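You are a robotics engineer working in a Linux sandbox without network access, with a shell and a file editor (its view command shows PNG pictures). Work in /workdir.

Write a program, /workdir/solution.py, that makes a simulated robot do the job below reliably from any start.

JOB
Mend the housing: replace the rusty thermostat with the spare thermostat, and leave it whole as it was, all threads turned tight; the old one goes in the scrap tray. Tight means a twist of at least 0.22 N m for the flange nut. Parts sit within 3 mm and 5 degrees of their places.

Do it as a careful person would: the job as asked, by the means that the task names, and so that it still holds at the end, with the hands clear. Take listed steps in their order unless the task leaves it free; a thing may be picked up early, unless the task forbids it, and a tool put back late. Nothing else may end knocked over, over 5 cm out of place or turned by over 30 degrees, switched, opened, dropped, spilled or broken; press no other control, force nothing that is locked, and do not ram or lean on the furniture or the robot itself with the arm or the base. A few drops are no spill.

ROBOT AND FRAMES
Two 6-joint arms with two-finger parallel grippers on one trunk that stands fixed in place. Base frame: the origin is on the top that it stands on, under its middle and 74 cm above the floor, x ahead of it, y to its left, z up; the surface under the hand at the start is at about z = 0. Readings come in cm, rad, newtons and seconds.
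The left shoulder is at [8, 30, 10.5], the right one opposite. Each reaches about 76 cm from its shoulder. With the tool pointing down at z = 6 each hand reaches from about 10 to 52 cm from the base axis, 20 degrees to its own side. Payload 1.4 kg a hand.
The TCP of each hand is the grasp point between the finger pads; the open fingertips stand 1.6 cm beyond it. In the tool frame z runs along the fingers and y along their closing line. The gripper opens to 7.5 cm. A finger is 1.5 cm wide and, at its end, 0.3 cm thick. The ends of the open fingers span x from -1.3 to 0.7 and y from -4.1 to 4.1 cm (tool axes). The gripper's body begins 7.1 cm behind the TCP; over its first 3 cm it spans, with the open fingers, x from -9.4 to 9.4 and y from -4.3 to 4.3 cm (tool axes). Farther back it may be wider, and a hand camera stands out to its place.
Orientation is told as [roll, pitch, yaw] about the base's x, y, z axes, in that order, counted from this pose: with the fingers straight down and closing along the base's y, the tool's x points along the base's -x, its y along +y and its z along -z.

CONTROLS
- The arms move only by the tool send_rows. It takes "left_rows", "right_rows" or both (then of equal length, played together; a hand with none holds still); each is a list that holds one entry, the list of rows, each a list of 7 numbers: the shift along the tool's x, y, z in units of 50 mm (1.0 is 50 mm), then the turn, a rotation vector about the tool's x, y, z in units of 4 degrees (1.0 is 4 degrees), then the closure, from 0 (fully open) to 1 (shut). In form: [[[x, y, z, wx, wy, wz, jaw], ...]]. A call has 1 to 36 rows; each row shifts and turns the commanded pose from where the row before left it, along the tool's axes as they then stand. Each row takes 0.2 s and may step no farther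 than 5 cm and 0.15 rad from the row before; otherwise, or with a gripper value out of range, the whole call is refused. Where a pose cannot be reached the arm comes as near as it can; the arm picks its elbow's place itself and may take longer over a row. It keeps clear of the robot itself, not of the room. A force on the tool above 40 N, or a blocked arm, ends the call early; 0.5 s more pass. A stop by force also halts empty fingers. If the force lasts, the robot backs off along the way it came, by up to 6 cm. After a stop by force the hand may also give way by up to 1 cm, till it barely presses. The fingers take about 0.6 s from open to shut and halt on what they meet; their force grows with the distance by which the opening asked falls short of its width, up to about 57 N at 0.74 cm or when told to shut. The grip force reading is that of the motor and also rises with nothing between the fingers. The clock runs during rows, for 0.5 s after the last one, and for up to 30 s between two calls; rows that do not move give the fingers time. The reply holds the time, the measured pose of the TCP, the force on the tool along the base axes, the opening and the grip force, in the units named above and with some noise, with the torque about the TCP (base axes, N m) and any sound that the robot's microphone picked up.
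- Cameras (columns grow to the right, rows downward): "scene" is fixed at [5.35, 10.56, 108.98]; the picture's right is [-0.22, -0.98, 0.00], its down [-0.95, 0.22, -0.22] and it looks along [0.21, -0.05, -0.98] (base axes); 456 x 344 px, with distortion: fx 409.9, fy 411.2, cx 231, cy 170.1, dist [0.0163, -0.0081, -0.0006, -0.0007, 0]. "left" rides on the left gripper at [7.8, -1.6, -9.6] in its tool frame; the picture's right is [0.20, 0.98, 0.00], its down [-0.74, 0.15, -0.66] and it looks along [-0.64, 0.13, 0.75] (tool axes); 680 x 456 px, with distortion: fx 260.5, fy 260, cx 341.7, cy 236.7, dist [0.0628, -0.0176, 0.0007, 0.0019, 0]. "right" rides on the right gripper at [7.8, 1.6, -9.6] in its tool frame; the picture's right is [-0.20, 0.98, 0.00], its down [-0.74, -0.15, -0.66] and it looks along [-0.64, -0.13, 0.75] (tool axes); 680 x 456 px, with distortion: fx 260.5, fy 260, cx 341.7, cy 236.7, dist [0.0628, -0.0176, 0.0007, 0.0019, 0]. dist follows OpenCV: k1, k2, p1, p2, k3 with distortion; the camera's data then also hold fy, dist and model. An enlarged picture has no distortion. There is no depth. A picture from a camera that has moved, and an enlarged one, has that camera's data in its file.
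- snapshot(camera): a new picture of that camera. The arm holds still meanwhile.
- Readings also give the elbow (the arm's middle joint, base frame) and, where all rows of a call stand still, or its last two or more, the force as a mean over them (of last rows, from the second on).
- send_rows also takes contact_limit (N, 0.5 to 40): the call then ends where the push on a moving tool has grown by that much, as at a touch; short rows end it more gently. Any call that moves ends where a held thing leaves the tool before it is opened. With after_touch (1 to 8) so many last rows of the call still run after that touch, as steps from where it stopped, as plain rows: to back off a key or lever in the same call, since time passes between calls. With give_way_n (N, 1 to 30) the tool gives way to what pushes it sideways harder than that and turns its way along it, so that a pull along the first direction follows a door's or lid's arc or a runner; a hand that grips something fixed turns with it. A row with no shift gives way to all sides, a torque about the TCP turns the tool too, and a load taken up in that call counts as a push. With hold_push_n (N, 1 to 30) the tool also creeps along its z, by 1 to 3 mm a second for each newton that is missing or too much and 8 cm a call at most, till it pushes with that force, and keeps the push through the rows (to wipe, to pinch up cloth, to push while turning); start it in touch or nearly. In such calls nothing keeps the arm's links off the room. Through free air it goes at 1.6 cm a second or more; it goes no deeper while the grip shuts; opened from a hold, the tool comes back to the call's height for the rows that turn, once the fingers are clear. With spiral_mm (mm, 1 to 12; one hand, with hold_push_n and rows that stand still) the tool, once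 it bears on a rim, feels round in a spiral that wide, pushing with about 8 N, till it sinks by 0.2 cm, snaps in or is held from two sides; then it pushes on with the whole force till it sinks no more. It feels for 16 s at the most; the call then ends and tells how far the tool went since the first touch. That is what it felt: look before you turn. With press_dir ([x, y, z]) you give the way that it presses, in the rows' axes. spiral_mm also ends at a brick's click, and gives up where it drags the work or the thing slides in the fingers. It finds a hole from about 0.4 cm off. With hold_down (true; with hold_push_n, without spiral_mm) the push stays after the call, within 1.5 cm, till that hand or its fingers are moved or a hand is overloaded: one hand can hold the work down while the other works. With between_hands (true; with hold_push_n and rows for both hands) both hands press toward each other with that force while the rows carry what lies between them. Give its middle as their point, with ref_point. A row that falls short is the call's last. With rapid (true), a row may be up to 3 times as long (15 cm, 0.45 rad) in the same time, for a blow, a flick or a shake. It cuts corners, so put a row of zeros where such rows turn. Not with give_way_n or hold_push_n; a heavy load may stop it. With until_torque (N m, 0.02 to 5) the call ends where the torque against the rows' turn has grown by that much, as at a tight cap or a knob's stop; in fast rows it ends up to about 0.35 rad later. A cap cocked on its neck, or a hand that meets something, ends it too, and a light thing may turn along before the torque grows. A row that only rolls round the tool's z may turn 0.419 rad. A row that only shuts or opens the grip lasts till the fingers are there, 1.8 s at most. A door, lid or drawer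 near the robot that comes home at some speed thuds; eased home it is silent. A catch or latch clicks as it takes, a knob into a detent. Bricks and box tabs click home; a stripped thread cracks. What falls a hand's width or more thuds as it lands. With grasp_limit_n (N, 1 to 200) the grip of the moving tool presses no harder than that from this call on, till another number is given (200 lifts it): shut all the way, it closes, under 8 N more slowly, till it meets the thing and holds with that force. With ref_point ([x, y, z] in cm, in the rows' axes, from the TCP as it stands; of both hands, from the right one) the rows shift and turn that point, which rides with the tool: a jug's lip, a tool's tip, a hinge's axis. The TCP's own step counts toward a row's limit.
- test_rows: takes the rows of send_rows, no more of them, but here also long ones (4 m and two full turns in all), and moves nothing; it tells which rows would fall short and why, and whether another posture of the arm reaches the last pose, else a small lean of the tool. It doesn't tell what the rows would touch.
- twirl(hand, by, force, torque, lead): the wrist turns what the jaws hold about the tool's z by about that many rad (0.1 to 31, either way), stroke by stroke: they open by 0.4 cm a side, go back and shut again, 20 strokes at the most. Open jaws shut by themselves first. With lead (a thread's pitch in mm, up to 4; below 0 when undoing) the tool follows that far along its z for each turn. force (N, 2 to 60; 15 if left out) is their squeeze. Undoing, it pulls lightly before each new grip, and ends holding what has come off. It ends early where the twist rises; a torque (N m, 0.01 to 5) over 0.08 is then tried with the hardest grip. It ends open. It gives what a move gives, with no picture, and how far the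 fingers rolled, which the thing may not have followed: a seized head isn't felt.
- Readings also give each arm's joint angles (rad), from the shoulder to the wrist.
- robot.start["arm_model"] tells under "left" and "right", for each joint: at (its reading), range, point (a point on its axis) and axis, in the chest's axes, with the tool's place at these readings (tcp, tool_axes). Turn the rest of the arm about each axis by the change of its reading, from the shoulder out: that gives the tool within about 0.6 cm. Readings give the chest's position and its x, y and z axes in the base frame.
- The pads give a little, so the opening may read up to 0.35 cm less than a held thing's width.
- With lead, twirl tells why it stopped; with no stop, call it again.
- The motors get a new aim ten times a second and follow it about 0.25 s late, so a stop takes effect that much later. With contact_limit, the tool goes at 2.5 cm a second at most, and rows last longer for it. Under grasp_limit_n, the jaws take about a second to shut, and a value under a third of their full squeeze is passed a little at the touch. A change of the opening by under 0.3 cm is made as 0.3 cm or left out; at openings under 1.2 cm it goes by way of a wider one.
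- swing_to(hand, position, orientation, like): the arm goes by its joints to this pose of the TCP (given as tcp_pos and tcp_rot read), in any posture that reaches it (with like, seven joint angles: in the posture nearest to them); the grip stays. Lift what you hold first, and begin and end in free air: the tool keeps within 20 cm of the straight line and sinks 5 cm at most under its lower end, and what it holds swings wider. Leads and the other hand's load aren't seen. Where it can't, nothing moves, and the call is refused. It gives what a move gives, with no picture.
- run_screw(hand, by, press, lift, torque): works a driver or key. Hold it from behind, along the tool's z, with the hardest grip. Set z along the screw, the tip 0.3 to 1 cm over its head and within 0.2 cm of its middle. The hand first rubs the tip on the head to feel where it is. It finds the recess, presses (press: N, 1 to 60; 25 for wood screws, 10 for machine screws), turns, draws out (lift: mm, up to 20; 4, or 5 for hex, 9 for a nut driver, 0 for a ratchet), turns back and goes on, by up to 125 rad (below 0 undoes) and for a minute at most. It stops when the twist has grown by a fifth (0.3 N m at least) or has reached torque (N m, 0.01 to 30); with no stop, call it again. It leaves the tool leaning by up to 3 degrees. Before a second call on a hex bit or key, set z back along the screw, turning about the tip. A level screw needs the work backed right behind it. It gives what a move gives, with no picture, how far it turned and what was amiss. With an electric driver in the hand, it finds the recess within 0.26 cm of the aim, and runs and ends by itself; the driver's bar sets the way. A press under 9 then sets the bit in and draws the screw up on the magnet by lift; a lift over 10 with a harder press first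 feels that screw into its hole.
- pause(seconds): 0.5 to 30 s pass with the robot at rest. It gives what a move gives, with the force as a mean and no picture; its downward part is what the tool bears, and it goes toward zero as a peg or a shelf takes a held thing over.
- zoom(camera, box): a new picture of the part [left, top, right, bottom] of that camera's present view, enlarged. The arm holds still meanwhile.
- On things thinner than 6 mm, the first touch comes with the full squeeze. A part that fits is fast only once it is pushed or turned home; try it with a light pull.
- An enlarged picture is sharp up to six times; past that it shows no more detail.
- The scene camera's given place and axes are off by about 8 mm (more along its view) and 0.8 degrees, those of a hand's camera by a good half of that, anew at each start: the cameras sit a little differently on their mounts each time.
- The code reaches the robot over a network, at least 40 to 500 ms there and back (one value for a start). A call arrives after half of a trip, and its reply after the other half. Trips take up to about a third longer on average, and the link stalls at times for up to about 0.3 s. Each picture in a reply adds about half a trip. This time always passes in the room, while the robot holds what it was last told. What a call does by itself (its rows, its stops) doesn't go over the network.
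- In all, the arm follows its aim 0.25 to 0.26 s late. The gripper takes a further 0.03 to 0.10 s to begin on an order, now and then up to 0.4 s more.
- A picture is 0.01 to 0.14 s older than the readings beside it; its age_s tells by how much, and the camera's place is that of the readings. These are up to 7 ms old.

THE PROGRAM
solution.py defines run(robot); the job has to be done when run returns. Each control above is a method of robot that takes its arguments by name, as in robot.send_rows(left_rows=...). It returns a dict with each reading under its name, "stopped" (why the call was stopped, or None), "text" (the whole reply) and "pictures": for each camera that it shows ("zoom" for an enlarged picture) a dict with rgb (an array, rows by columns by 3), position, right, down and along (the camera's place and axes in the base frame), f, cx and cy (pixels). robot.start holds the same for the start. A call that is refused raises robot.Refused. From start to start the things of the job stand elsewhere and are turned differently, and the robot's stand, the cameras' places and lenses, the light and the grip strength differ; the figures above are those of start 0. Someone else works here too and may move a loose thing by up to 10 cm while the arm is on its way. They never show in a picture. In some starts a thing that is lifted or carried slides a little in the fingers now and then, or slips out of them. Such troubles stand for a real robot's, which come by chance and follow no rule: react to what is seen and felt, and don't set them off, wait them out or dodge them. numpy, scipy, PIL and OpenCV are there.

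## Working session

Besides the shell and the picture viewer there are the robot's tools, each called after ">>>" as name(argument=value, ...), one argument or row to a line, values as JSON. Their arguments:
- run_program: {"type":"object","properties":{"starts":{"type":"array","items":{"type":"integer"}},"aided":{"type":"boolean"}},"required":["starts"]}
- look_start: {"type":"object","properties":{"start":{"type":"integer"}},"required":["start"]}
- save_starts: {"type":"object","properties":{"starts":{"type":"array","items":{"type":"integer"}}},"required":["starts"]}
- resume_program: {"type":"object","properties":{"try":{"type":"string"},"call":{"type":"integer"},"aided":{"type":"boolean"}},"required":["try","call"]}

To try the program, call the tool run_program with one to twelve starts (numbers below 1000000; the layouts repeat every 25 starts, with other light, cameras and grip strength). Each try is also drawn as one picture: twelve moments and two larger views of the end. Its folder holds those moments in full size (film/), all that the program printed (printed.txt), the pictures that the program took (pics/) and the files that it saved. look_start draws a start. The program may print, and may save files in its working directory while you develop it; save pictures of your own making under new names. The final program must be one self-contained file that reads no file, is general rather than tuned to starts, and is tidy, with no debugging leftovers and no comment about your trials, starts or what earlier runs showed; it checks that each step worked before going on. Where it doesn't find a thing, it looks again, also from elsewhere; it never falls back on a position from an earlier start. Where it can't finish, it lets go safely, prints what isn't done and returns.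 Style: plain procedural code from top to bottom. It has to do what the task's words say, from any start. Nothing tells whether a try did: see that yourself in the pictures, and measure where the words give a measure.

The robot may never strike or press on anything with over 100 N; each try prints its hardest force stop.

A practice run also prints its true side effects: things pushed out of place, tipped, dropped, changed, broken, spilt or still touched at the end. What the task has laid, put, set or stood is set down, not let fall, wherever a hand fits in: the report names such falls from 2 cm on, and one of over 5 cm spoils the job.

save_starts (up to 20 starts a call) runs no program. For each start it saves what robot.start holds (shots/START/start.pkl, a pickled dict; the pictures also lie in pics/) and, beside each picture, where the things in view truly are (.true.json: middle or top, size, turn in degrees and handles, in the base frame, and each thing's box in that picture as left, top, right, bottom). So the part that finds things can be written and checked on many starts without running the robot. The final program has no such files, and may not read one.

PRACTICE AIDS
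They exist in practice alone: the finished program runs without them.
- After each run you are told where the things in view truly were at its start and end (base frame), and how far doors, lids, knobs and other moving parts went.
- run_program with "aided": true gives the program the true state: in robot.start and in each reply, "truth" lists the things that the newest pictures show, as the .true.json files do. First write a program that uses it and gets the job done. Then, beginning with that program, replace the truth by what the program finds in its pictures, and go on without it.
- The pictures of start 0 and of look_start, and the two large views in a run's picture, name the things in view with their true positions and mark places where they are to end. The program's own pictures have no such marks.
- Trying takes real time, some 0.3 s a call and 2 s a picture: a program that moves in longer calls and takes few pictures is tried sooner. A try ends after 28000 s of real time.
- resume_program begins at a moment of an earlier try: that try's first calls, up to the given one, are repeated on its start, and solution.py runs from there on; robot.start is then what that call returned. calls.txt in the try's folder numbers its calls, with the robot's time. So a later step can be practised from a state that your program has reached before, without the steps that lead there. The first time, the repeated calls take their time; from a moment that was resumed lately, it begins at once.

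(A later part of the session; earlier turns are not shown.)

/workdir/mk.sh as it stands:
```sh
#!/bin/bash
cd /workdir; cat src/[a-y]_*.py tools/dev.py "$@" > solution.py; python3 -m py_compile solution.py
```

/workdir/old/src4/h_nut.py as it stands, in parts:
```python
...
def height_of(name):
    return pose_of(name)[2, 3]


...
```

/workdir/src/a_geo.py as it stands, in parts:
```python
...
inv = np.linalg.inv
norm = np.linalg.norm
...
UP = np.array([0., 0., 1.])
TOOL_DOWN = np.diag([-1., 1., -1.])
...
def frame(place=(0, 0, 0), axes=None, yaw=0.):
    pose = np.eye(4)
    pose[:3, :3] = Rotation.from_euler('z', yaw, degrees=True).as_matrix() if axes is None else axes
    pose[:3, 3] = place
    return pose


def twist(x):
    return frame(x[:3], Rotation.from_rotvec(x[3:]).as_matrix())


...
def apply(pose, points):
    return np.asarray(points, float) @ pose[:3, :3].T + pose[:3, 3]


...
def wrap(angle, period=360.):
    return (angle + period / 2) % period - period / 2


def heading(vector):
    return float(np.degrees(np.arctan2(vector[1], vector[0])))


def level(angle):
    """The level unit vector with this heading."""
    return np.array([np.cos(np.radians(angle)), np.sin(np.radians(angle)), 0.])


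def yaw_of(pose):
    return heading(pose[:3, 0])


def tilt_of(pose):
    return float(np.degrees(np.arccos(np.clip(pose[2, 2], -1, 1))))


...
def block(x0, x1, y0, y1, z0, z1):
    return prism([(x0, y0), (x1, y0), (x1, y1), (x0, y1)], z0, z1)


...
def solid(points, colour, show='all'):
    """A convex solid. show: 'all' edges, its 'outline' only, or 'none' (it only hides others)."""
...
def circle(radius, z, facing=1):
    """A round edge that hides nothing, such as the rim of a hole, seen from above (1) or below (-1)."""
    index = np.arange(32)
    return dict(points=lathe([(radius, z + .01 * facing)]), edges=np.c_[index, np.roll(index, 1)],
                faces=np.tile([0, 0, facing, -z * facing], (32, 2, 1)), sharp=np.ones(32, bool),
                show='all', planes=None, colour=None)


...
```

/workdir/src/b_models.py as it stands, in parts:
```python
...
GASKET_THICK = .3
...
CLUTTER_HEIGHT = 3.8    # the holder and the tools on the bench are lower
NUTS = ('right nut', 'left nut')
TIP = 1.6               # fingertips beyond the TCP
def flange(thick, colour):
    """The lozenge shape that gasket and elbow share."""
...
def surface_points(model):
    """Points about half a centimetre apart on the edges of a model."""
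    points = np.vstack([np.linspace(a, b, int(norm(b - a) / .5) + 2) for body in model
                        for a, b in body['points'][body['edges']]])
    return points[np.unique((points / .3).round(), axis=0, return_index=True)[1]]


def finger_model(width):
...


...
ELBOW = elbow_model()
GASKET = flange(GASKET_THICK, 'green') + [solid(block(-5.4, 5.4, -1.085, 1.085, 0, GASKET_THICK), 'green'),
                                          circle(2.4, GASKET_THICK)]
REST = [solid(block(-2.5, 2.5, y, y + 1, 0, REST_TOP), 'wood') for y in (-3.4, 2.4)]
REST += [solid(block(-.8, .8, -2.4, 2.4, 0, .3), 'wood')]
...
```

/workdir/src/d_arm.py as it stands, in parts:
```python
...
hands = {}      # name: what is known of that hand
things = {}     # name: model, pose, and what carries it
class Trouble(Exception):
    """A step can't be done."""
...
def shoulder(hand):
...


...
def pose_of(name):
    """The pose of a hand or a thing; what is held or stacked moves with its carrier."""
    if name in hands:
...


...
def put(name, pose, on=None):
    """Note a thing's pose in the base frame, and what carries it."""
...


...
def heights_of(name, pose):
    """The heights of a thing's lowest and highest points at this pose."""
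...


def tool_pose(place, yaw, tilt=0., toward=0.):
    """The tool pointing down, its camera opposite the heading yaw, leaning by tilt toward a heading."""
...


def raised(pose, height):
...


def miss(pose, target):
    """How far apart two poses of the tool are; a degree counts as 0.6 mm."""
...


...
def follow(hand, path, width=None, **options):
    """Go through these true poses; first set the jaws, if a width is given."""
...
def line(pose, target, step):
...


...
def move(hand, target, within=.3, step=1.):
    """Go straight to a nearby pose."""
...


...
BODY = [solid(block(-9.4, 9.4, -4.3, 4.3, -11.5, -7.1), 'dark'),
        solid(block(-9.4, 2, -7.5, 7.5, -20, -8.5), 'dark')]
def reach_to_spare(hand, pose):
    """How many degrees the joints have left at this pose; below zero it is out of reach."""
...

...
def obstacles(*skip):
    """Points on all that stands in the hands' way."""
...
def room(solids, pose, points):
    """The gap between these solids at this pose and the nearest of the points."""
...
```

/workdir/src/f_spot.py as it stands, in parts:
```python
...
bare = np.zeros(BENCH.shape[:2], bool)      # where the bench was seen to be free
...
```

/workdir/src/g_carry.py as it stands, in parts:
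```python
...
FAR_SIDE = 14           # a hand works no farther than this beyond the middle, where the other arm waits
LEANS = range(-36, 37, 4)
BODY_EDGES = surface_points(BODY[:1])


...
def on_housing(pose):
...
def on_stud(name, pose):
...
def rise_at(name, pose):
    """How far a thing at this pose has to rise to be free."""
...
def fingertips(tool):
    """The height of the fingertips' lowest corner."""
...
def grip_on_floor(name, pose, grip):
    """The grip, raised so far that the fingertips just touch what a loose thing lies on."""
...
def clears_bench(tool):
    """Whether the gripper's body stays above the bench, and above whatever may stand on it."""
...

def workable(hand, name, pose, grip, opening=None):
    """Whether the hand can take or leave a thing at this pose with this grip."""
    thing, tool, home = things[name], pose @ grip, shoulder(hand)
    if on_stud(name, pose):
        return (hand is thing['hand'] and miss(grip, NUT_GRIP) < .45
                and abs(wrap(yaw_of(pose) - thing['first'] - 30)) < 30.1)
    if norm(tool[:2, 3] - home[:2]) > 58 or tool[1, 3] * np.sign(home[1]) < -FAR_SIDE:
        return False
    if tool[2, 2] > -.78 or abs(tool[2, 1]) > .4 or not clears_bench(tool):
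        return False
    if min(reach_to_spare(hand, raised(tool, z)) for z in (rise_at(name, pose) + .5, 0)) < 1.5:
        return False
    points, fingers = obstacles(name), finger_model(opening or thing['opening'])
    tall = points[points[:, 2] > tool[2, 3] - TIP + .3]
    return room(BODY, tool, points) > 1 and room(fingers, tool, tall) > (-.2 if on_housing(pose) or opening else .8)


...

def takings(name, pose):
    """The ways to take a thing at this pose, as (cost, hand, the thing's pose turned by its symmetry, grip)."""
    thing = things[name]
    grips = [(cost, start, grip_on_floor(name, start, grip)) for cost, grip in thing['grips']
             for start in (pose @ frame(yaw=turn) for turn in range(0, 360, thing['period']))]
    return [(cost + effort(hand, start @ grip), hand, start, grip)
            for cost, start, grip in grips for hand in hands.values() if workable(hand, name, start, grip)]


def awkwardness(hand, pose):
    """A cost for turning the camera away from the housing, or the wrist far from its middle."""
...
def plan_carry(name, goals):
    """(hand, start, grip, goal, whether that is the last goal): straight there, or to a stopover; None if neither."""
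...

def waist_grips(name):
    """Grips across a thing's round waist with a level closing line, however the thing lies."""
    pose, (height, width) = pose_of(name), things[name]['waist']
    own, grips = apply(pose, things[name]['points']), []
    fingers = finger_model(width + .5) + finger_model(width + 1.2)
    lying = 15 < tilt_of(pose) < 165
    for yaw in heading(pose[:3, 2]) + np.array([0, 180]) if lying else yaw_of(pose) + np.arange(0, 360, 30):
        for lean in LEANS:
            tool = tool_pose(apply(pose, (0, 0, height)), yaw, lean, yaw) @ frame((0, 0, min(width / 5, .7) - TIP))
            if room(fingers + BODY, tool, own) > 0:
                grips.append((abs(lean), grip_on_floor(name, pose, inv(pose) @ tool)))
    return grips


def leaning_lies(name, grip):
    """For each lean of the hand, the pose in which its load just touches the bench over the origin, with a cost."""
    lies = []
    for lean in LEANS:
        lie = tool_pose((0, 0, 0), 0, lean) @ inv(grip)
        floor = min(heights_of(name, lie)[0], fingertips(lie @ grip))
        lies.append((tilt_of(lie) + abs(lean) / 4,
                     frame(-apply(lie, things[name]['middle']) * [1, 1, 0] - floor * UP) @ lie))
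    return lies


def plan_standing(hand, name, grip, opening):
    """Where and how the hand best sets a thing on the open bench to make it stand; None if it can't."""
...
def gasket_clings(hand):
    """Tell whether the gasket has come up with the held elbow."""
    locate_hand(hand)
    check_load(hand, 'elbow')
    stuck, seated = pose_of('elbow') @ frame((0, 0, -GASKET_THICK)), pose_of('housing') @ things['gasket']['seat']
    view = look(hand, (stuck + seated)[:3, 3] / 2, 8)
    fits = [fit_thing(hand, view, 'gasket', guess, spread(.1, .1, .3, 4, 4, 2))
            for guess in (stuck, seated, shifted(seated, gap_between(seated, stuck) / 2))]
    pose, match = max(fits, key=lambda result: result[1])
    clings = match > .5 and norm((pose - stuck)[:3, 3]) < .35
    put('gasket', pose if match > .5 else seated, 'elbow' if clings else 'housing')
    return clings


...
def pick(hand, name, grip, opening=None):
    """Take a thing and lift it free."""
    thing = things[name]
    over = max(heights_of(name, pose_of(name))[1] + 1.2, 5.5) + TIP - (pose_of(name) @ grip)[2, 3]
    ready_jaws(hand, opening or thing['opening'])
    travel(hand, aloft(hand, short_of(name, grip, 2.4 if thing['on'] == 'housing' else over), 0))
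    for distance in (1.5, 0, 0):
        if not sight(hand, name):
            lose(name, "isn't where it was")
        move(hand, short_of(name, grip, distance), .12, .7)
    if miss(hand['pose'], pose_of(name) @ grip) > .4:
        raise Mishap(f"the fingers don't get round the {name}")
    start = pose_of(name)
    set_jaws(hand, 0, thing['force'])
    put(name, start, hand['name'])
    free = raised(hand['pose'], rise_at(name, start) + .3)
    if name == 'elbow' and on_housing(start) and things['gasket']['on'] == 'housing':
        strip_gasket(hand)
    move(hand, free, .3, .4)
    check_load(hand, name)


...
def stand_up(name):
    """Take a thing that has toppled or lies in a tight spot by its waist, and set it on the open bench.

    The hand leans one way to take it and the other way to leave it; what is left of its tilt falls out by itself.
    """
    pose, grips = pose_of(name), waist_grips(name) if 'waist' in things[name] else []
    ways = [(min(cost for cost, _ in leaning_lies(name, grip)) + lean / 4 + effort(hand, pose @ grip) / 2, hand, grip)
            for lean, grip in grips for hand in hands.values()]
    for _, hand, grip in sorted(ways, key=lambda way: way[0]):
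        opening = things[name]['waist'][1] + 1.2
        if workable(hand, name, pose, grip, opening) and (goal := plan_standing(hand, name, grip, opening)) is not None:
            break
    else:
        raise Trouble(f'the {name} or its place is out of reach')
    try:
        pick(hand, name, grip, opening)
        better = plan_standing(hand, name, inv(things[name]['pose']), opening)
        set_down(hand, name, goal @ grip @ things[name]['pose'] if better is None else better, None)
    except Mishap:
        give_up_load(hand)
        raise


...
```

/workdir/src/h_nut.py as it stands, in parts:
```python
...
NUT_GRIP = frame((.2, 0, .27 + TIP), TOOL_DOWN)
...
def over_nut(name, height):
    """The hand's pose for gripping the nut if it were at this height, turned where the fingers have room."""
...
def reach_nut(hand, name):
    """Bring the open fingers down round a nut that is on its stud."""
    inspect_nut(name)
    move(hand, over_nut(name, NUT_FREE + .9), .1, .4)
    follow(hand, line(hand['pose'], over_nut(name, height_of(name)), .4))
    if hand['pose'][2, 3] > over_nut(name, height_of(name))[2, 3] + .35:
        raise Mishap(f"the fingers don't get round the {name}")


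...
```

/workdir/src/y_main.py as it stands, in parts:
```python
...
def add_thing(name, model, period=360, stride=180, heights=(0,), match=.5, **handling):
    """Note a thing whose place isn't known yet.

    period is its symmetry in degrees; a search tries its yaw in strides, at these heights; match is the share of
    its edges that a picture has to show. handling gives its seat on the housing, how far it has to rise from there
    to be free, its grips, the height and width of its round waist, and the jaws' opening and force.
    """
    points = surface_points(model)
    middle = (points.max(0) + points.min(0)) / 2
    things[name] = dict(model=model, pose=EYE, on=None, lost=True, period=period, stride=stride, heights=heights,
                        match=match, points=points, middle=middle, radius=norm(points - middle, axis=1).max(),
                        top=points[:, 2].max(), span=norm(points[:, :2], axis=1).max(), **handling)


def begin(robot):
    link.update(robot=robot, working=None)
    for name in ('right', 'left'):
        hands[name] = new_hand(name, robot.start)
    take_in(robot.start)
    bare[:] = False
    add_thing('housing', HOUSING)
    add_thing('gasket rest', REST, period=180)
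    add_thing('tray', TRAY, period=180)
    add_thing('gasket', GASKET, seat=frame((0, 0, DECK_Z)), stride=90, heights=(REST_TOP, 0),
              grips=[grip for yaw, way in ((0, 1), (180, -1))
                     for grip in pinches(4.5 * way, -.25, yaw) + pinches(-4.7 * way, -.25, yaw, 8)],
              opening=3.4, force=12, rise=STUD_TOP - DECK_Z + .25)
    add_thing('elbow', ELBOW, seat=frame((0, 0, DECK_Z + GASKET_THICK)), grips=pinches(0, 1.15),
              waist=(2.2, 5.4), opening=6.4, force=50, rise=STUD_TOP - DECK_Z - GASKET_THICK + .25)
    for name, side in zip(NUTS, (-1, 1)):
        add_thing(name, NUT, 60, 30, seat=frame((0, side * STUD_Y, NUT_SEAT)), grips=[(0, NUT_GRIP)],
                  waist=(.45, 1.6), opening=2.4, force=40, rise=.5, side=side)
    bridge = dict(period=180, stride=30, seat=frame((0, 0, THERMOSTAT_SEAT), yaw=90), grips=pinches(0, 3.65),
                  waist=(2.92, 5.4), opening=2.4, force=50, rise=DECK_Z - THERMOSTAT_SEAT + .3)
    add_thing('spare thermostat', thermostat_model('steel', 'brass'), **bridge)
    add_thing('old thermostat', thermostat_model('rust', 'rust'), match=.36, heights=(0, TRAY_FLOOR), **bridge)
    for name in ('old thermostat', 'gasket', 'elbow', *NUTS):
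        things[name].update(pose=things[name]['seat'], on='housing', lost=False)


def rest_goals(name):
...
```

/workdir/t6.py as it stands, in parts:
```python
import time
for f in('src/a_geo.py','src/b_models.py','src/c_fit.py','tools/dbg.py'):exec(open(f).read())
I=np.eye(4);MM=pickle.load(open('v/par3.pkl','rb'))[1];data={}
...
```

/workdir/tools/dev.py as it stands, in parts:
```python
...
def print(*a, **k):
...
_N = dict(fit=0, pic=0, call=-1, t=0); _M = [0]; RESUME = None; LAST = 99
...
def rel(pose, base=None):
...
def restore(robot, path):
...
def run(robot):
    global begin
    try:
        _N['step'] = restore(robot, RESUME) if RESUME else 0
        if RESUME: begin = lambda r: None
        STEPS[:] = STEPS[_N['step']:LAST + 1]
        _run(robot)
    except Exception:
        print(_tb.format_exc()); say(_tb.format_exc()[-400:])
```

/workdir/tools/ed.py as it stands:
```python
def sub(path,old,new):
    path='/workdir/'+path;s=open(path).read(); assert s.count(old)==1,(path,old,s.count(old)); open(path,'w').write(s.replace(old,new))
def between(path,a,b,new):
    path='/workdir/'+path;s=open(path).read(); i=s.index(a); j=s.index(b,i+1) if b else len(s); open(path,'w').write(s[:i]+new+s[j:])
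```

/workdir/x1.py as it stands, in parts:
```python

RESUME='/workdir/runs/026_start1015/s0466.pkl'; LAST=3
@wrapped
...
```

View /workdir/v/a.png

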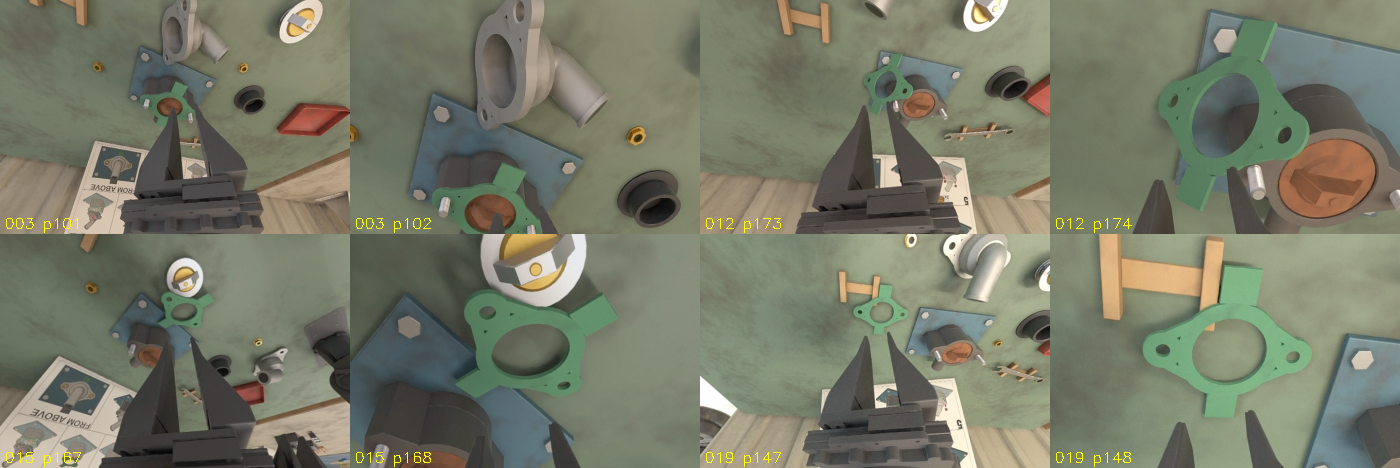

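```bash
cd /workdir; cat > /tmp/w/e.py <<'E'
exec(open('/workdir/tools/ed.py').read())
sub('src/b_models.py','''GASKET = flange(GASKET_THICK, 'green') + [solid(block(-5.4, 5.4, -1.085, 1.085, 0, GASKET_THICK), 'green'),
                                          circle(2.4, GASKET_THICK)]
''','''GASKET = flange(GASKET_THICK, 'green') + [circle(2.4, GASKET_THICK)]
GASKET += [solid(block(x, x + 2.3, -1.085, 1.085, 0, GASKET_THICK), 'green') for x in (-5.4, 3.1)]
''')
sub('src/f_spot.py','''    pose, match = max(fits, key=lambda result: result[1])
    return pose if''','''    pose, match = max(fits, key=lambda result: result[1])
    if name == 'gasket' and tilt_of(pose) > 90:     # its two faces are alike
        pose = pose @ frame((0, 0, GASKET_THICK), TOOL_DOWN)
    return pose if''')
sub('src/g_carry.py','''LEANS = range(-36, 37, 4)
BODY_EDGES = surface_points(BODY[:1])
''','''LEANS = range(-44, 45, 4)
BODY_EDGES = surface_points(BODY[:1])

blocked = []            # poses of the tool that something has kept the fingers from
''')
between('src/g_carry.py','def workable','def takings','''def finger_room(name, tool, opening):
    """The gap between the open fingers and all but this thing; what lies below their tips doesn't count."""
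    points = obstacles(name)
    return room(finger_model(opening), tool, points[points[:, 2] > fingertips(tool) + .3])


def workable(hand, name, pose, grip, opening=None):
    """Whether the hand can take or leave a thing at this pose with this grip."""
    thing, tool, home = things[name], pose @ grip, shoulder(hand)
    if on_stud(name, pose):
        return (hand is thing['hand'] and miss(grip, NUT_GRIP) < .45
                and abs(wrap(yaw_of(pose) - thing['first'] - 30)) < 30.1)
    if norm(tool[:2, 3] - home[:2]) > 58 or tool[1, 3] * np.sign(home[1]) < -FAR_SIDE:
        return False
    if tool[2, 2] > -.7 or abs(tool[2, 1]) > .45 or not clears_bench(tool):
        return False
    if min(reach_to_spare(hand, raised(tool, z)) for z in (rise_at(name, pose) + .5, 0)) < 1.5:
        return False
    return (room(BODY, tool, obstacles(name)) > 1
            and finger_room(name, tool, opening or thing['opening']) > (-.2 if on_housing(pose) or opening else .8))


def effort(hand, tool):
    return (norm(tool[:2, 3] - shoulder(hand)[:2]) / 2 + awkwardness(hand, tool)
            + sum(40 for pose in blocked if miss(pose, tool) < 1.2))


''')
between('src/g_carry.py','def waist_grips','def leaning_lies','''def waist(place, width, turns=range(0, 180, 15), lean=0.):
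    """A place where a thing can be pinched: its axis leans from z toward x, the closing lines turn round that axis."""
    axes = Rotation.from_euler('y', lean, degrees=True).as_matrix()
    return [(place, width, axes @ level(turn + side)) for turn in turns for side in (0, 180)]


def waist_grips(name):
    """(cost, grip, opening) for each way to pinch a thing at a waist, however it lies."""
    pose, grips = pose_of(name), []
    own = apply(pose, things[name]['points'])
    for place, width, across in things[name]['waists']:
        closing, solids = pose[:3, :3] @ across, finger_model(width + .5) + finger_model(width + 1.2) + BODY
        slope, yaw = np.degrees(np.arcsin(np.clip(closing[2], -1, 1))), heading(closing) - 90
        for lean in LEANS if abs(slope) < 26 else ():
            tool = (tool_pose(apply(pose, place), yaw) @ twist(np.radians([0, 0, 0, -slope, 0, 0]))
                    @ twist(np.radians([0, 0, 0, 0, lean, 0])) @ frame((0, 0, min(width / 5, .7) - TIP)))
            if room(solids, tool, own) > 0:
                grips.append((abs(lean) / 4 + abs(slope) / 3, grip_on_floor(name, pose, inv(pose) @ tool), width + 1.2))
    return grips


''')
sub('src/g_carry.py','''    if miss(hand['pose'], pose_of(name) @ grip) > .4:
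''','''    if miss(hand['pose'], pose_of(name) @ grip) > .4:
        blocked.append(pose_of(name) @ grip)
''')
between('src/g_carry.py',"    pose, grips = pose_of(name), waist_grips(name) if","    else:\n        raise Trouble(f'the {name} or","""    pose, ways = pose_of(name), []
    for cost, grip, opening in waist_grips(name):
        able = [hand for hand in hands.values() if workable(hand, name, pose, grip, opening)]
        if able:
            cost += min(lie[0] for lie in leaning_lies(name, grip))
            cost += 30 * max(0, .6 - finger_room(name, pose @ grip, opening))
            ways += [(cost + effort(hand, pose @ grip) / 2, hand, grip, opening) for hand in able]
    for _, hand, grip, opening in sorted(ways, key=lambda way: way[0]):
        if (goal := plan_standing(hand, name, grip, opening)) is not None:
            break
""")
sub('src/y_main.py','''              opening=3.4, force=12,''','''              waists=[pinch for turn in (0, 180) for radius, width, bearing, across in
                      ((4.5, 2.2, 0, 90), (3.9, 3., 0, 0), (4., 3.2, 90, 90), (2.9, 1., 33, 33), (2.9, 1., -33, -33))
                      for pinch in waist(radius * level(bearing + turn) + UP * GASKET_THICK / 2, width, [across])],
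              opening=3.4, force=12,''')
sub('src/y_main.py',"waist=(2.2, 5.4), opening=6.4,","waists=waist((0, 0, 2.2), 5.4) + waist((2.6, 0, 5.83), 3., lean=72.5),\n              opening=6.4,")
sub('src/y_main.py',"waist=(.45, 1.6),","waists=waist((0, 0, .45), 1.6),")
sub('src/y_main.py',"waist=(2.92, 5.4),","waists=waist((0, 0, 2.92), 5.4),")
sub('src/y_main.py',"the height and width of its round waist,","the waists by which it can be righted,")
sub('src/y_main.py',"    bare[:] = False\n","    bare[:] = False\n    blocked.clear()\n")
sub('src/h_nut.py',"    follow(hand, line(hand['pose'], over_nut(name, height_of(name)), .4))\n","    move(hand, over_nut(name, height_of(name)), .35, .4)\n")
E
python3 /tmp/w/e.py; ./mk.sh; cd /tmp/w; cat > t.py <<'E'
exec(open('/workdir/tools/off.py').read())
class Done(Exception): pass
def pick(hand,name,grip,opening=None):
    tool=pose_of(name)@grip
    print('PICK',hand['name'],'tcp in thing',grip[:3,3],'open',opening,'room %.2f'%finger_room(name,tool,opening),'slope %.2f'%tool[2,1], 'closing in thing',grip[:3,1]); raise Done
def checkpoint(t): pass
import pickle
for run,s,name in (('026_start1003',486,'elbow'),('026_start1012',696,'gasket'),('026_start1015',682,'gasket'),('026_start1019',657,'gasket'),('026_start1012',217,'right nut'),('026_start1019',228,'right nut')):
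    restore(types.SimpleNamespace(start=None),'/workdir/runs/%s/s%04d.pkl'%(run,s))
    p=pose_of(name)
    if name=='gasket' and tilt_of(p)>90: put(name,p@frame((0,0,.3),TOOL_DOWN))
    print('==',run,name,rel(pose_of(name)),heights_of(name,pose_of(name)))
    if name=='gasket': plan_carry(name,rest_goals(name))
    t=time.time()
    try: stand_up(name)
    except Done: pass
    except Trouble as e: print(e)
    print('%.1fs'%(time.time()-t))
E
python3 t.py
```

```text
== 026_start1003 elbow [-10.42  -3.66   3.92] yaw 65.0 tilt 123.1 (np.float64(0.0051248918223416595), np.float64(6.82203429434154))
standing right take [-11.1   -1.41   3.42] yaw 113.4 tilt 38.1 ('goal', '[-17.45   2.23   2.36] yaw -155.0 tilt 44.2', 'tool', '[-16.55   2.3    4.59] yaw 4.5 tilt 44.0') 0.3s
PICK right tcp in thing [ 0.87 -0.23  2.23] open 6.6000000000000005 room 1.47 slope 0.23 closing in thing [-0.26 -0.97  0.  ]
2.8s
== 026_start1012 gasket [-1.68 -6.27  4.21] yaw -13.5 tilt 60.4 (np.float64(0.005165292733237514), np.float64(8.55775917049564))
plan gasket None 0.4s
standing right take [ 0.22 -8.71  5.31] yaw 59.0 tilt 44.0 ('goal', '[ -1.14 -32.48   0.2 ] yaw -86.9 tilt 0.4', 'tool', '[ -2.25 -35.18   1.69] yaw -29.9 tilt 16.0') 0.4s
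PICK right tcp in thing [ 2.65 -1.25  1.49] open 2.2 room 1.14 slope -0.01 closing in thing [-0.84  0.54 -0.  ]
0.6s
== 026_start1015 gasket [-9.2  -0.69  1.87] yaw 171.1 tilt 20.9 (np.float64(0.0067000261548788576), np.float64(4.021362739323271))
plan gasket None 0.6s
standing right take [-11.47   1.28   3.2 ] yaw 50.1 tilt 4.1 ('goal', '[-21.15   8.41   0.28] yaw 126.0 tilt 0.5', 'tool', '[-21.78  11.28   1.74] yaw 3.0 tilt 20.0') 0.4s
PICK right tcp in thing [ 2.7  -1.17  1.46] open 2.2 room 2.19 slope -0.07 closing in thing [ 0.84 -0.54 -0.  ]
4.1s
== 026_start1019 gasket [ -4.24 -15.47   0.87] yaw -0.5 tilt 10.7 (np.float64(0.010725008806457326), np.float64(2.031733799750189))
plan gasket right tool [  0.4  -15.34   1.63] yaw -0.5 tilt 10.7 goal [ 26.66 -25.26   1.14] 3 True 0.2s
standing right take [ -8.69 -15.27   2.78] yaw 0.5 tilt 7.3 ('goal', '[ -5.4  -32.96   0.4 ] yaw -3.5 tilt 0.2', 'tool', '[-10.06 -32.68   1.68] yaw -3.5 tilt 8.0') 0.4s
PICK right tcp in thing [-4.66  0.    1.3 ] open 3.4000000000000004 room 4.76 slope -0.13 closing in thing [-0.  1. -0.]
2.9s
== 026_start1012 right nut [-0.96 -9.49  0.18] yaw 51.1 tilt 0.3 (np.float64(0.17196607951070395), np.float64(0.9761484781129814))
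standing right take [-1.02 -9.92  1.88] yaw 81.0 tilt 20.0 ('goal', '[-13.19  -5.5    0.04] yaw 0.1 tilt 0.1', 'tool', '[-13.57  -5.72   1.74] yaw 30.1 tilt 20.0') 0.4s
PICK right tcp in thing [-0.38 -0.22  1.7 ] open 2.8 room 0.53 slope 0.00 closing in thing [-0.5   0.87 -0.  ]
2.7s
== 026_start1019 right nut [-0.63 -9.76  0.19] yaw -4.3 tilt 0.4 (np.float64(0.17376138098983296), np.float64(0.9793901042343868))
standing right take [ -0.66 -10.2    1.89] yaw 85.6 tilt 20.0 ('goal', '[-12.91  -8.45   0.04] yaw -63.5 tilt 0.0', 'tool', '[-13.3   -8.65   1.74] yaw 26.5 tilt 20.0') 0.3s
PICK right tcp in thing [-0.   -0.44  1.7 ] open 2.8 room 0.82 slope 0.01 closing in thing [-1. -0. -0.]
2.9s
```

```bash
cd /workdir; python3 - <<'E'
exec(open('/workdir/tools/ed.py').read())
sub('tools/dev.py',"""        _N['step'] = restore(robot, RESUME) if RESUME else 0
""","""        global RESUME
        if isinstance(RESUME, list):
            when = lambda r, c: next(float(l.split()[1]) for l in open('/workdir/runs/%s/calls.txt' % r) if l.split()[0] == str(c))
            RESUME = '/workdir/runs/%s/s%04d.pkl' % min(RESUME, key=lambda rc: abs(when(*rc) - robot.start['t']))
        _N['step'] = restore(robot, RESUME) if RESUME else 0
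        if RESUME and tilt_of(pose_of('gasket')) > 90: put('gasket', pose_of('gasket') @ frame((0, 0, .3), TOOL_DOWN))
""")
E
cat > x1.py <<'E'

RESUME=[('026_start1003',486),('026_start1012',696),('026_start1015',682),('026_start1019',657)]
E
./mk.sh xdrop.py x1.py
```

```text
(no output)
```

>>> resume_program(
  try="026_start1003",
  call=486,
)

```text
start 1003: the program ran to its end; ended at 2977 s after 1203 calls; force stops 0; side effects: none; picture: runs/030_start1003/film.png
truly, at the start (base frame, cm): spare thermostat middle [14.8, -3.4, 2.5], turned 93.0 degrees; green gasket middle [34.0, -16.0, 6.8], turned -90.0 degrees; outlet elbow middle [35.1, -16.0, 10.9], turned -90.0 degrees; flange nut middle [34.0, -20.3, 8.2], turned -90.0 degrees; scrap top [27.6, 22.2, 0.4], turned -72.0 degrees; scrap tray middle [27.6, 22.2, 1.1], turned -72.0 degrees; gasket rest middle [26.0, -36.0, 0.6], turned -90.0 degrees; bench spanner middle [49.9, -5.1, 1.4], turned -74.0 degrees; spanner rest middle [49.9, -5.1, 0.6], turned -74.0 degrees; thermostat holder middle [29.0, 2.0, 1.7], turned -90.0 degrees; leaflet middle [68.6, -8.9, 13.3], turned -87.0 degrees
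truly, at the end (base frame, cm): green gasket middle [33.9, -15.9, 6.8], turned 90.0 degrees; outlet elbow middle [35.1, -16.1, 10.9], turned -91.0 degrees; flange nut middle [34.0, -11.7, 8.2], turned -22.0 degrees; flange nut middle [34.0, -20.3, 8.2], turned -177.0 degrees; rusty thermostat middle [27.6, 22.2, 2.9], turned -32.0 degrees; scrap top [27.6, 22.2, 0.4], turned -72.0 degrees; gasket rest middle [26.0, -36.0, 0.6], turned -90.0 degrees; scrap tray middle [27.6, 22.2, 1.1], turned -72.0 degrees; thermostat holder middle [29.2, 2.4, 1.7], turned -91.0 degrees; bench spanner middle [49.9, -5.1, 1.4], turned -74.0 degrees; spanner rest middle [49.9, -5.1, 0.6], turned -74.0 degrees
528 t953 Trying again: the elbow didn't stay where it was put
540 t982 Trying again: the elbow isn't where it was
610 t1089 Trying: DROP gasket [-0.79 -6.97 11.06] yaw -0.1 tilt 0.0
613 t1094 Trying again: dropped
707 t1240 Trying: DROP old thermostat [-21.54  22.82   7.98] yaw 49.4 tilt 0.0
710 t1244 Trying again: dropped
764 t1339 Trying: DROP spare thermostat [-6.68  6.96 10.6 ] yaw 91.0 tilt 0.2
767 t1344 Trying again: dropped
809 t1434 Trying again: the spare thermostat didn't stay where it was put
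950 t1640 Trying: DROP gasket [ -8.02 -20.31   7.74] yaw 0.8 tilt 0.0
953 t1644 Trying again: dropped
1021 t1751 Trying: DROP elbow [-17.83   7.62   8.08] yaw -115.3 tilt 4.0
1024 t1755 Trying again: dropped
1038 t1789 Trying again: the elbow isn't where it was
1145 t1946 Trying: DROP left nut [-9.25  9.92 10.04] yaw 31.9 tilt 0.0
1148 t1950 Trying again: dropped
1165 t1975 Trying again: the left nut isn't where it was
1419 t2464 Trying: DROP right nut [ 0.4  -9.22  8.82] yaw -17.5 tilt 0.0
1422 t2468 Trying again: dropped
1687 t2969 The thermostat is replaced and both nuts are tight.
```

>>> resume_program(
  try="026_start1012",
  call=696,
)

```text
start 1012: the program ran to its end; ended at 1564 s after 515 calls; force stops 0; side effects: th old was dropped, not set down; picture: runs/031_start1012/film.png
truly, at the start (base frame, cm): spare thermostat middle [19.6, -6.7, 2.5], turned -113.0 degrees; green gasket middle [34.0, -11.0, 6.8], turned -90.0 degrees; outlet elbow middle [35.1, -11.0, 10.9], turned -90.0 degrees; flange nut middle [34.0, -6.7, 8.2], turned -90.0 degrees; flange nut middle [34.0, -15.3, 8.2], turned -90.0 degrees; scrap top [28.0, 20.3, 0.4], turned -106.0 degrees; gasket rest middle [26.0, -31.0, 0.6], turned -90.0 degrees; scrap tray middle [28.0, 20.3, 1.1], turned -106.0 degrees; spanner rest middle [42.4, 10.3, 0.6], turned -71.0 degrees; bench spanner middle [42.4, 10.3, 1.4], turned -71.0 degrees; thermostat holder middle [29.0, 7.0, 1.7], turned -90.0 degrees; leaflet middle [66.4, -4.7, 13.3], turned -82.0 degrees
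truly, at the end (base frame, cm): spare thermostat middle [34.0, -10.9, 6.0], turned -89.0 degrees; green gasket middle [33.9, -11.1, 6.8], turned 90.0 degrees; outlet elbow middle [16.7, -21.6, 2.4], turned -119.0 degrees; flange nut middle [14.6, 14.8, 0.4], turned 8.0 degrees; flange nut middle [13.4, -0.2, 0.4], turned -130.0 degrees; rusty thermostat middle [27.9, 20.4, 2.9], turned -27.0 degrees; scrap top [28.0, 20.3, 0.4], turned -106.0 degrees; gasket rest middle [26.0, -31.0, 0.6], turned -90.0 degrees; scrap tray middle [28.0, 20.3, 1.1], turned -106.0 degrees; thermostat holder middle [29.0, 7.0, 1.7], turned -90.0 degrees; spanner rest middle [42.4, 10.3, 0.6], turned -71.0 degrees; bench spanner middle [42.4, 10.3, 1.4], turned -71.0 degrees
779 t1062 Trying: DROP old thermostat [-6.29 30.64 10.52] yaw -25.7 tilt 1.5
782 t1066 Trying again: dropped
839 t1124 Trying: DROP spare thermostat [-14.38   4.41   5.61] yaw 66.4 tilt 1.6
842 t1128 Trying again: dropped
940 t1226 Trying: DROP gasket [ -4.03 -15.18  11.4 ] yaw 179.4 tilt 0.0
943 t1229 Trying again: dropped
1022 t1310 Trying: DROP elbow [-10.22  -5.48  10.89] yaw -11.2 tilt 0.3
1025 t1314 Trying again: dropped
1051 t1347 Trying again: the right hand has no clear way
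1082 t1388 Trying again: the right hand has no clear way
1093 t1405 Trying again: the elbow isn't where it was
1122 t1449 Trying again: the right hand has no clear way
1150 t1485 Trying again: the right hand has no clear way
1178 t1520 Trying again: the right hand has no clear way
1209 t1558 Trying again: the right hand has no clear way
1209 t1558 Stopping: it went wrong too often. Not done: fit the elbow; fit and tighten the left nut; fit and tighten the right nut; check that both nuts have stayed tight.
```

>>> resume_program(
  try="026_start1015",
  call=682,
)

```text
start 1015: the program ran to its end; ended at 2835 s after 1110 calls; force stops 0; side effects: none; picture: runs/032_start1015/film.png
truly, at the start (base frame, cm): spare thermostat middle [20.9, -5.8, 2.5], turned -22.0 degrees; green gasket middle [34.0, -1.0, 6.8], turned -90.0 degrees; outlet elbow middle [35.1, -1.0, 10.9], turned -90.0 degrees; flange nut middle [34.0, 3.3, 8.2], turned -90.0 degrees; flange nut middle [34.0, -5.3, 8.2], turned -90.0 degrees; scrap top [30.6, 37.4, 0.4], turned -110.0 degrees; bench spanner middle [44.5, 25.3, 1.4], turned -97.0 degrees; spanner rest middle [44.5, 25.3, 0.6], turned -97.0 degrees; scrap tray middle [30.6, 37.4, 1.1], turned -110.0 degrees; thermostat holder middle [29.0, 17.0, 1.7], turned -90.0 degrees; gasket rest middle [26.0, -21.0, 0.6], turned -90.0 degrees; leaflet middle [66.2, 5.7, 13.3], turned -94.0 degrees
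truly, at the end (base frame, cm): spare thermostat middle [34.1, -1.0, 6.0], turned 90.0 degrees; green gasket middle [34.0, -1.0, 6.8], turned 90.0 degrees; outlet elbow middle [35.1, -0.9, 10.9], turned -91.0 degrees; flange nut middle [34.0, 3.3, 8.2], turned 50.0 degrees; flange nut middle [34.0, -5.3, 8.2], turned -155.0 degrees; rusty thermostat middle [30.4, 37.3, 2.9], turned 11.0 degrees; scrap top [30.6, 37.4, 0.4], turned -110.0 degrees; scrap tray middle [30.6, 37.4, 1.1], turned -110.0 degrees; gasket rest middle [26.0, -21.0, 0.6], turned -90.0 degrees; thermostat holder middle [28.9, 16.7, 1.7], turned -90.0 degrees; bench spanner middle [44.5, 25.3, 1.4], turned -97.0 degrees; spanner rest middle [44.5, 25.3, 0.6], turned -97.0 degrees
774 t1248 Trying: DROP old thermostat [-3.16 38.65  8.95] yaw 10.3 tilt 0.0
777 t1251 Trying again: dropped
830 t1318 Trying: DROP spare thermostat [-11.55  -3.96   9.03] yaw 4.7 tilt 3.9
833 t1322 Trying again: dropped
893 t1402 Trying: DROP gasket [ -7.81 -19.92   7.79] yaw -0.5 tilt 0.0
896 t1406 Trying again: dropped
966 t1515 Trying again: the fingers don't get round the elbow
991 t1547 Trying again: the fingers don't get round the elbow
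1024 t1588 Trying: DROP elbow [-19.93   4.09   7.57] yaw 38.1 tilt 6.9
1027 t1592 Trying again: dropped
1141 t1755 Trying: DROP left nut [-12.91  12.54   8.04] yaw -11.9 tilt 0.0
1144 t1759 Trying again: dropped
1423 t2243 Trying: DROP right nut [ 0.1  -4.05 10.2 ] yaw -11.8 tilt 0.0
1426 t2247 Trying again: dropped
1760 t2828 The thermostat is replaced and both nuts are tight.
```

>>> resume_program(
  try="026_start1019",
  call=657,
)

```text
start 1019: the program ran to its end; ended at 1741 s after 566 calls; force stops 0; side effects: none; picture: runs/033_start1019/film.png
truly, at the start (base frame, cm): spare thermostat middle [19.3, 4.7, 2.5], turned 87.0 degrees; green gasket middle [34.0, -6.0, 6.8], turned -90.0 degrees; outlet elbow middle [35.1, -6.0, 10.9], turned -90.0 degrees; flange nut middle [34.0, -1.7, 8.2], turned -90.0 degrees; flange nut middle [34.0, -10.3, 8.2], turned -90.0 degrees; scrap tray middle [31.0, 25.0, 1.1], turned -96.0 degrees; bench spanner middle [43.1, 19.5, 1.4], turned -101.0 degrees; spanner rest middle [43.1, 19.5, 0.6], turned -101.0 degrees; gasket rest middle [26.0, -26.0, 0.6], turned -90.0 degrees; thermostat holder middle [29.0, 12.0, 1.7], turned -90.0 degrees; leaflet middle [62.8, -14.5, 13.3], turned -75.0 degrees
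truly, at the end (base frame, cm): green gasket middle [34.1, -6.0, 6.8], turned -90.0 degrees; outlet elbow middle [35.1, -5.9, 10.9], turned -90.0 degrees; flange nut middle [30.6, 8.3, 0.6], turned 22.0 degrees; flange nut middle [18.3, -18.6, 0.4], turned -94.0 degrees; scrap tray middle [31.0, 25.0, 1.1], turned -96.0 degrees; gasket rest middle [26.0, -26.0, 0.6], turned -90.0 degrees; bench spanner middle [43.1, 19.5, 1.4], turned -101.0 degrees; spanner rest middle [43.1, 19.5, 0.6], turned -101.0 degrees; thermostat holder middle [29.0, 12.0, 1.7], turned -90.0 degrees; leaflet middle [62.8, -14.5, 13.3], turned -75.0 degrees
722 t1047 Trying: DROP old thermostat [ 2.43  8.04 12.18] yaw -71.9 tilt 2.4
725 t1051 Trying again: dropped
822 t1168 Trying: DROP spare thermostat [0.02 0.12 9.37] yaw 90.4 tilt 1.4
825 t1172 Trying again: dropped
947 t1319 Trying: DROP gasket [ -7.81 -20.07   7.73] yaw 0.7 tilt 0.0
950 t1323 Trying again: dropped
1012 t1393 Trying: DROP elbow [-14.98  -2.19   6.15] yaw -5.2 tilt 0.0
1015 t1396 Trying again: dropped
1137 t1558 Trying: DROP left nut [-1.57  7.94 11.5 ] yaw 35.8 tilt 7.3
1140 t1562 Trying again: dropped
1154 t1595 Trying again: the left nut isn't where it was
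1165 t1620 Trying again: the left nut isn't where it was
1176 t1644 Trying again: the left nut isn't where it was
1187 t1667 Trying again: the left nut isn't where it was
1199 t1689 Trying again: the left nut isn't where it was
1210 t1712 Trying again: the left nut isn't where it was
1221 t1735 Trying again: the left nut isn't where it was
1221 t1735 Stopping: it went wrong too often. Not done: fit and tighten the left nut; fit and tighten the right nut; check that both nuts have stayed tight.
```

```bash
cd /workdir; awk '$1>=1025 && $1<=1095' runs/031_start1012/log.txt | grep -v " loc " | cut -c1-210
```

```text
1025 1314 Trying again: dropped
1029 1319 travel r [-11.96  -6.73  16.99] yaw 36.0 tilt 0.3 F [-0.8 -0.7 -1.4] T [ 0.02 -0.04 -0.03] w 2.02
1032 1319 spot elbow f549-574 (array([ 16.19, -17.96,   4.11]), -159, 'tilt', 125)
1032 1319 plan elbow None 0.2s
1032 1319 CHECK stand_up elbow [-18.    -6.47   4.11] yaw -158.8 tilt 125.1
1032 1319 standing right take [-19.35  -4.8    3.57] yaw 134.8 tilt 36.2 ('goal', '[-20.95  -3.57   4.53] yaw 98.4 tilt 56.9', 'tool', '[-19.73  -3.57   6.38] yaw 0.1 tilt 44.0') 0.2s
1032 1319 CHECK pick
1035 1331 travel r [-18.95   0.12  10.42] yaw 128.3 tilt 22.0 F [-1.  -1.2 -1.3] T [ 0.    0.02 -0.02] w 6.55
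1036 1331   meas elbow True f575 m0.86 [-0.05 -0.09  0.12] [-0.4  0.1 -0.1] -> [-18.05  -6.56   4.23] yaw -159.2 tilt 125.3
1038 1335 move r [-19.34  -3.8    5.18] yaw 134.6 tilt 36.6 F [-0.1 -1.3  0.4] T [0.   0.02 0.02] w 6.55
1039 1335   meas elbow True f576 m0.79 [-0.07  0.05  0.  ] [-0.1  0.1 -0.2] -> [-18.12  -6.51   4.24] yaw -159.5 tilt 125.2
1040 1336 move r [-19.55  -4.84   3.71] yaw 134.6 tilt 37.0 F [ 0.7  3.8 -0.2] T [ 0.   -0.03 -0.01] w 6.55
1041 1336   meas elbow True f577 m0.83 [ 0.   -0.02 -0.03] [-0.1 -0.  -0. ] -> [-18.11  -6.53   4.2 ] yaw -159.6 tilt 125.3
1042 1337 move r [-19.48  -4.83   3.69] yaw 134.8 tilt 36.9 F [ 0.5  0.3 -0.3] T [-0.04  0.   -0.05] w 6.55
1047 1342 move r [-19.5   -4.75   4.53] yaw 134.7 tilt 36.8 F [-0.6  0.6 -1.5] T [ 0.   -0.05 -0.02] w 5.26
1048 1342   meas elbow True f578 m0.81 [-0.14 -0.09  0.08] [ 0.8 -1.5 -0.4] -> [-18.28  -6.54   5.15] yaw -159.7 tilt 125.8
1048 1342 pick r [-19.55  -4.89   4.59] yaw 134.6 tilt 36.6 F [-0.6  0.6 -1.5] T [ 0.   -0.05 -0.02] w 5.26
1048 1342 standing right take [-19.55  -4.89   4.59] yaw 134.6 tilt 36.6 ('goal', '[-20.99  -3.48   4.53] yaw 96.7 tilt 57.0', 'tool', '[-19.79  -3.52   6.32] yaw 0.1 tilt 44.0') 0.2s
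1048 1342 CHECK set_down
1051 1347 Trying again: the right hand has no clear way
1054 1352 travel r [-15.61  -3.59  17.17] yaw 50.1 tilt 1.0 F [0.2 0.8 0.6] T [0.01 0.01 0.  ] w 6.05
1058 1352 spot elbow f581-632 (array([ 15.12, -19.46,   4.82]), -158, 'tilt', 130)
1058 1352 plan elbow None 0.2s
1058 1352 CHECK stand_up elbow [-19.07  -7.98   4.82] yaw -158.2 tilt 129.8
1058 1352 standing right take [-20.18  -6.18   4.21] yaw 121.8 tilt 28.0 ('goal', '[-20.99  -3.57   4.57] yaw 98.2 tilt 57.8', 'tool', '[-19.75  -3.57   6.39] yaw 0.1 tilt 44.0') 0.3s
1058 1352 CHECK pick
1060 1365 STOP None ['right hand out of reach, approached as far as the arm can: row 1 (row 1: joint 4 at its end (1 is at the shoulder); short by 0.4 cm and 0.052 rad)']
1063 1371 travel r [-22.16  -2.92  11.8 ] yaw 120.4 tilt 26.3 F [0.3 2.4 0.1] T [-0.06 -0.01  0.  ] w 6.55
1065 1371   meas elbow True f635 m0.80 [-0.02 -0.04  0.06] [-0.3  0.  -0. ] -> [-19.09  -8.02   4.88] yaw -158.3 tilt 130.1
1070 1377 move r [-20.59  -5.6    5.76] yaw 121.6 tilt 28.3 F [0.6 1.8 0.1] T [ 0.03  0.   -0.04] w 6.55
1071 1377   meas elbow True f636 m0.78 [ 0.1  -0.04 -0.12] [-2.   3.9 -3. ] -> [-18.99  -8.06   4.76] yaw -161.4 tilt 129.7
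1072 1379 move r [-19.97  -6.27   4.17] yaw 121.0 tilt 28.3 F [-1.5 -3.6  0. ] T [ 0.04 -0.09 -0.03] w 6.55
1073 1379   meas elbow True f637 m0.83 [ 0.36  0.   -0.15] [-2.2  4.5 -1.7] -> [-18.63  -8.06   4.61] yaw -163.4 tilt 129.0
1074 1380 move r [-19.65  -6.28   4.01] yaw 122.0 tilt 29.3 F [-0.9 -4.5 -1.3] T [ 0.1  -0.06 -0.07] w 6.55
1078 1384 move r [-19.61  -6.12   4.88] yaw 121.8 tilt 29.0 F [-0.5 -0.7 -1.9] T [ 0.06  0.01 -0.02] w 5.26
1079 1384   meas elbow True f638 m0.83 [-0.1  -0.02  0.1 ] [ 0.3 -0.4  0.4] -> [-18.69  -7.96   5.62] yaw -162.8 tilt 128.6
1079 1384 pick r [-19.69  -6.26   4.93] yaw 121.5 tilt 28.8 F [-0.5 -0.7 -1.9] T [ 0.06  0.01 -0.02] w 5.26
1079 1384 standing right take [-19.69  -6.26   4.93] yaw 121.5 tilt 28.8 ('goal', '[-21.    -3.59   4.59] yaw 97.9 tilt 58.0', 'tool', '[-19.7   -3.57   6.24] yaw 0.1 tilt 44.0') 0.3s
1079 1384 CHECK set_down
1082 1388 Trying again: the right hand has no clear way
1085 1393 travel r [-14.91  -3.97  17.18] yaw 47.8 tilt 0.7 F [-0.8 -0.5 -1.1] T [-0.01 -0.01  0.01] w 6.05
1088 1393 spot elbow f641-666 (array([25.53, 10.59,  5.03]), -5, 'tilt', 68)
1088 1393 plan elbow None 0.2s
1088 1393 CHECK stand_up elbow [-8.72 22.1   5.03] yaw -5.1 tilt 67.8
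1088 1393 standing right take [-9.28 19.88  6.73] yaw 80.2 tilt 16.6 ('goal', '[-16.65  -0.71   0.72] yaw -135.0 tilt 7.7', 'tool', '[-16.49  -0.99   3.55] yaw -59.9 tilt 44.0') 0.3s
1088 1393 CHECK pick
1092 1405 travel r [-10.2   17.91  13.38] yaw 80.1 tilt 15.9 F [0.8 2.5 1.1] T [-0.13 -0.02  0.01] w 6.62
1093 1405   meas elbow False f667 m0.16 [0. 0. 0.] [0. 0. 0.] -> [-8.72 22.1   5.03] yaw -5.1 tilt 67.8
1093 1405 Trying again: the elbow isn't where it was
```

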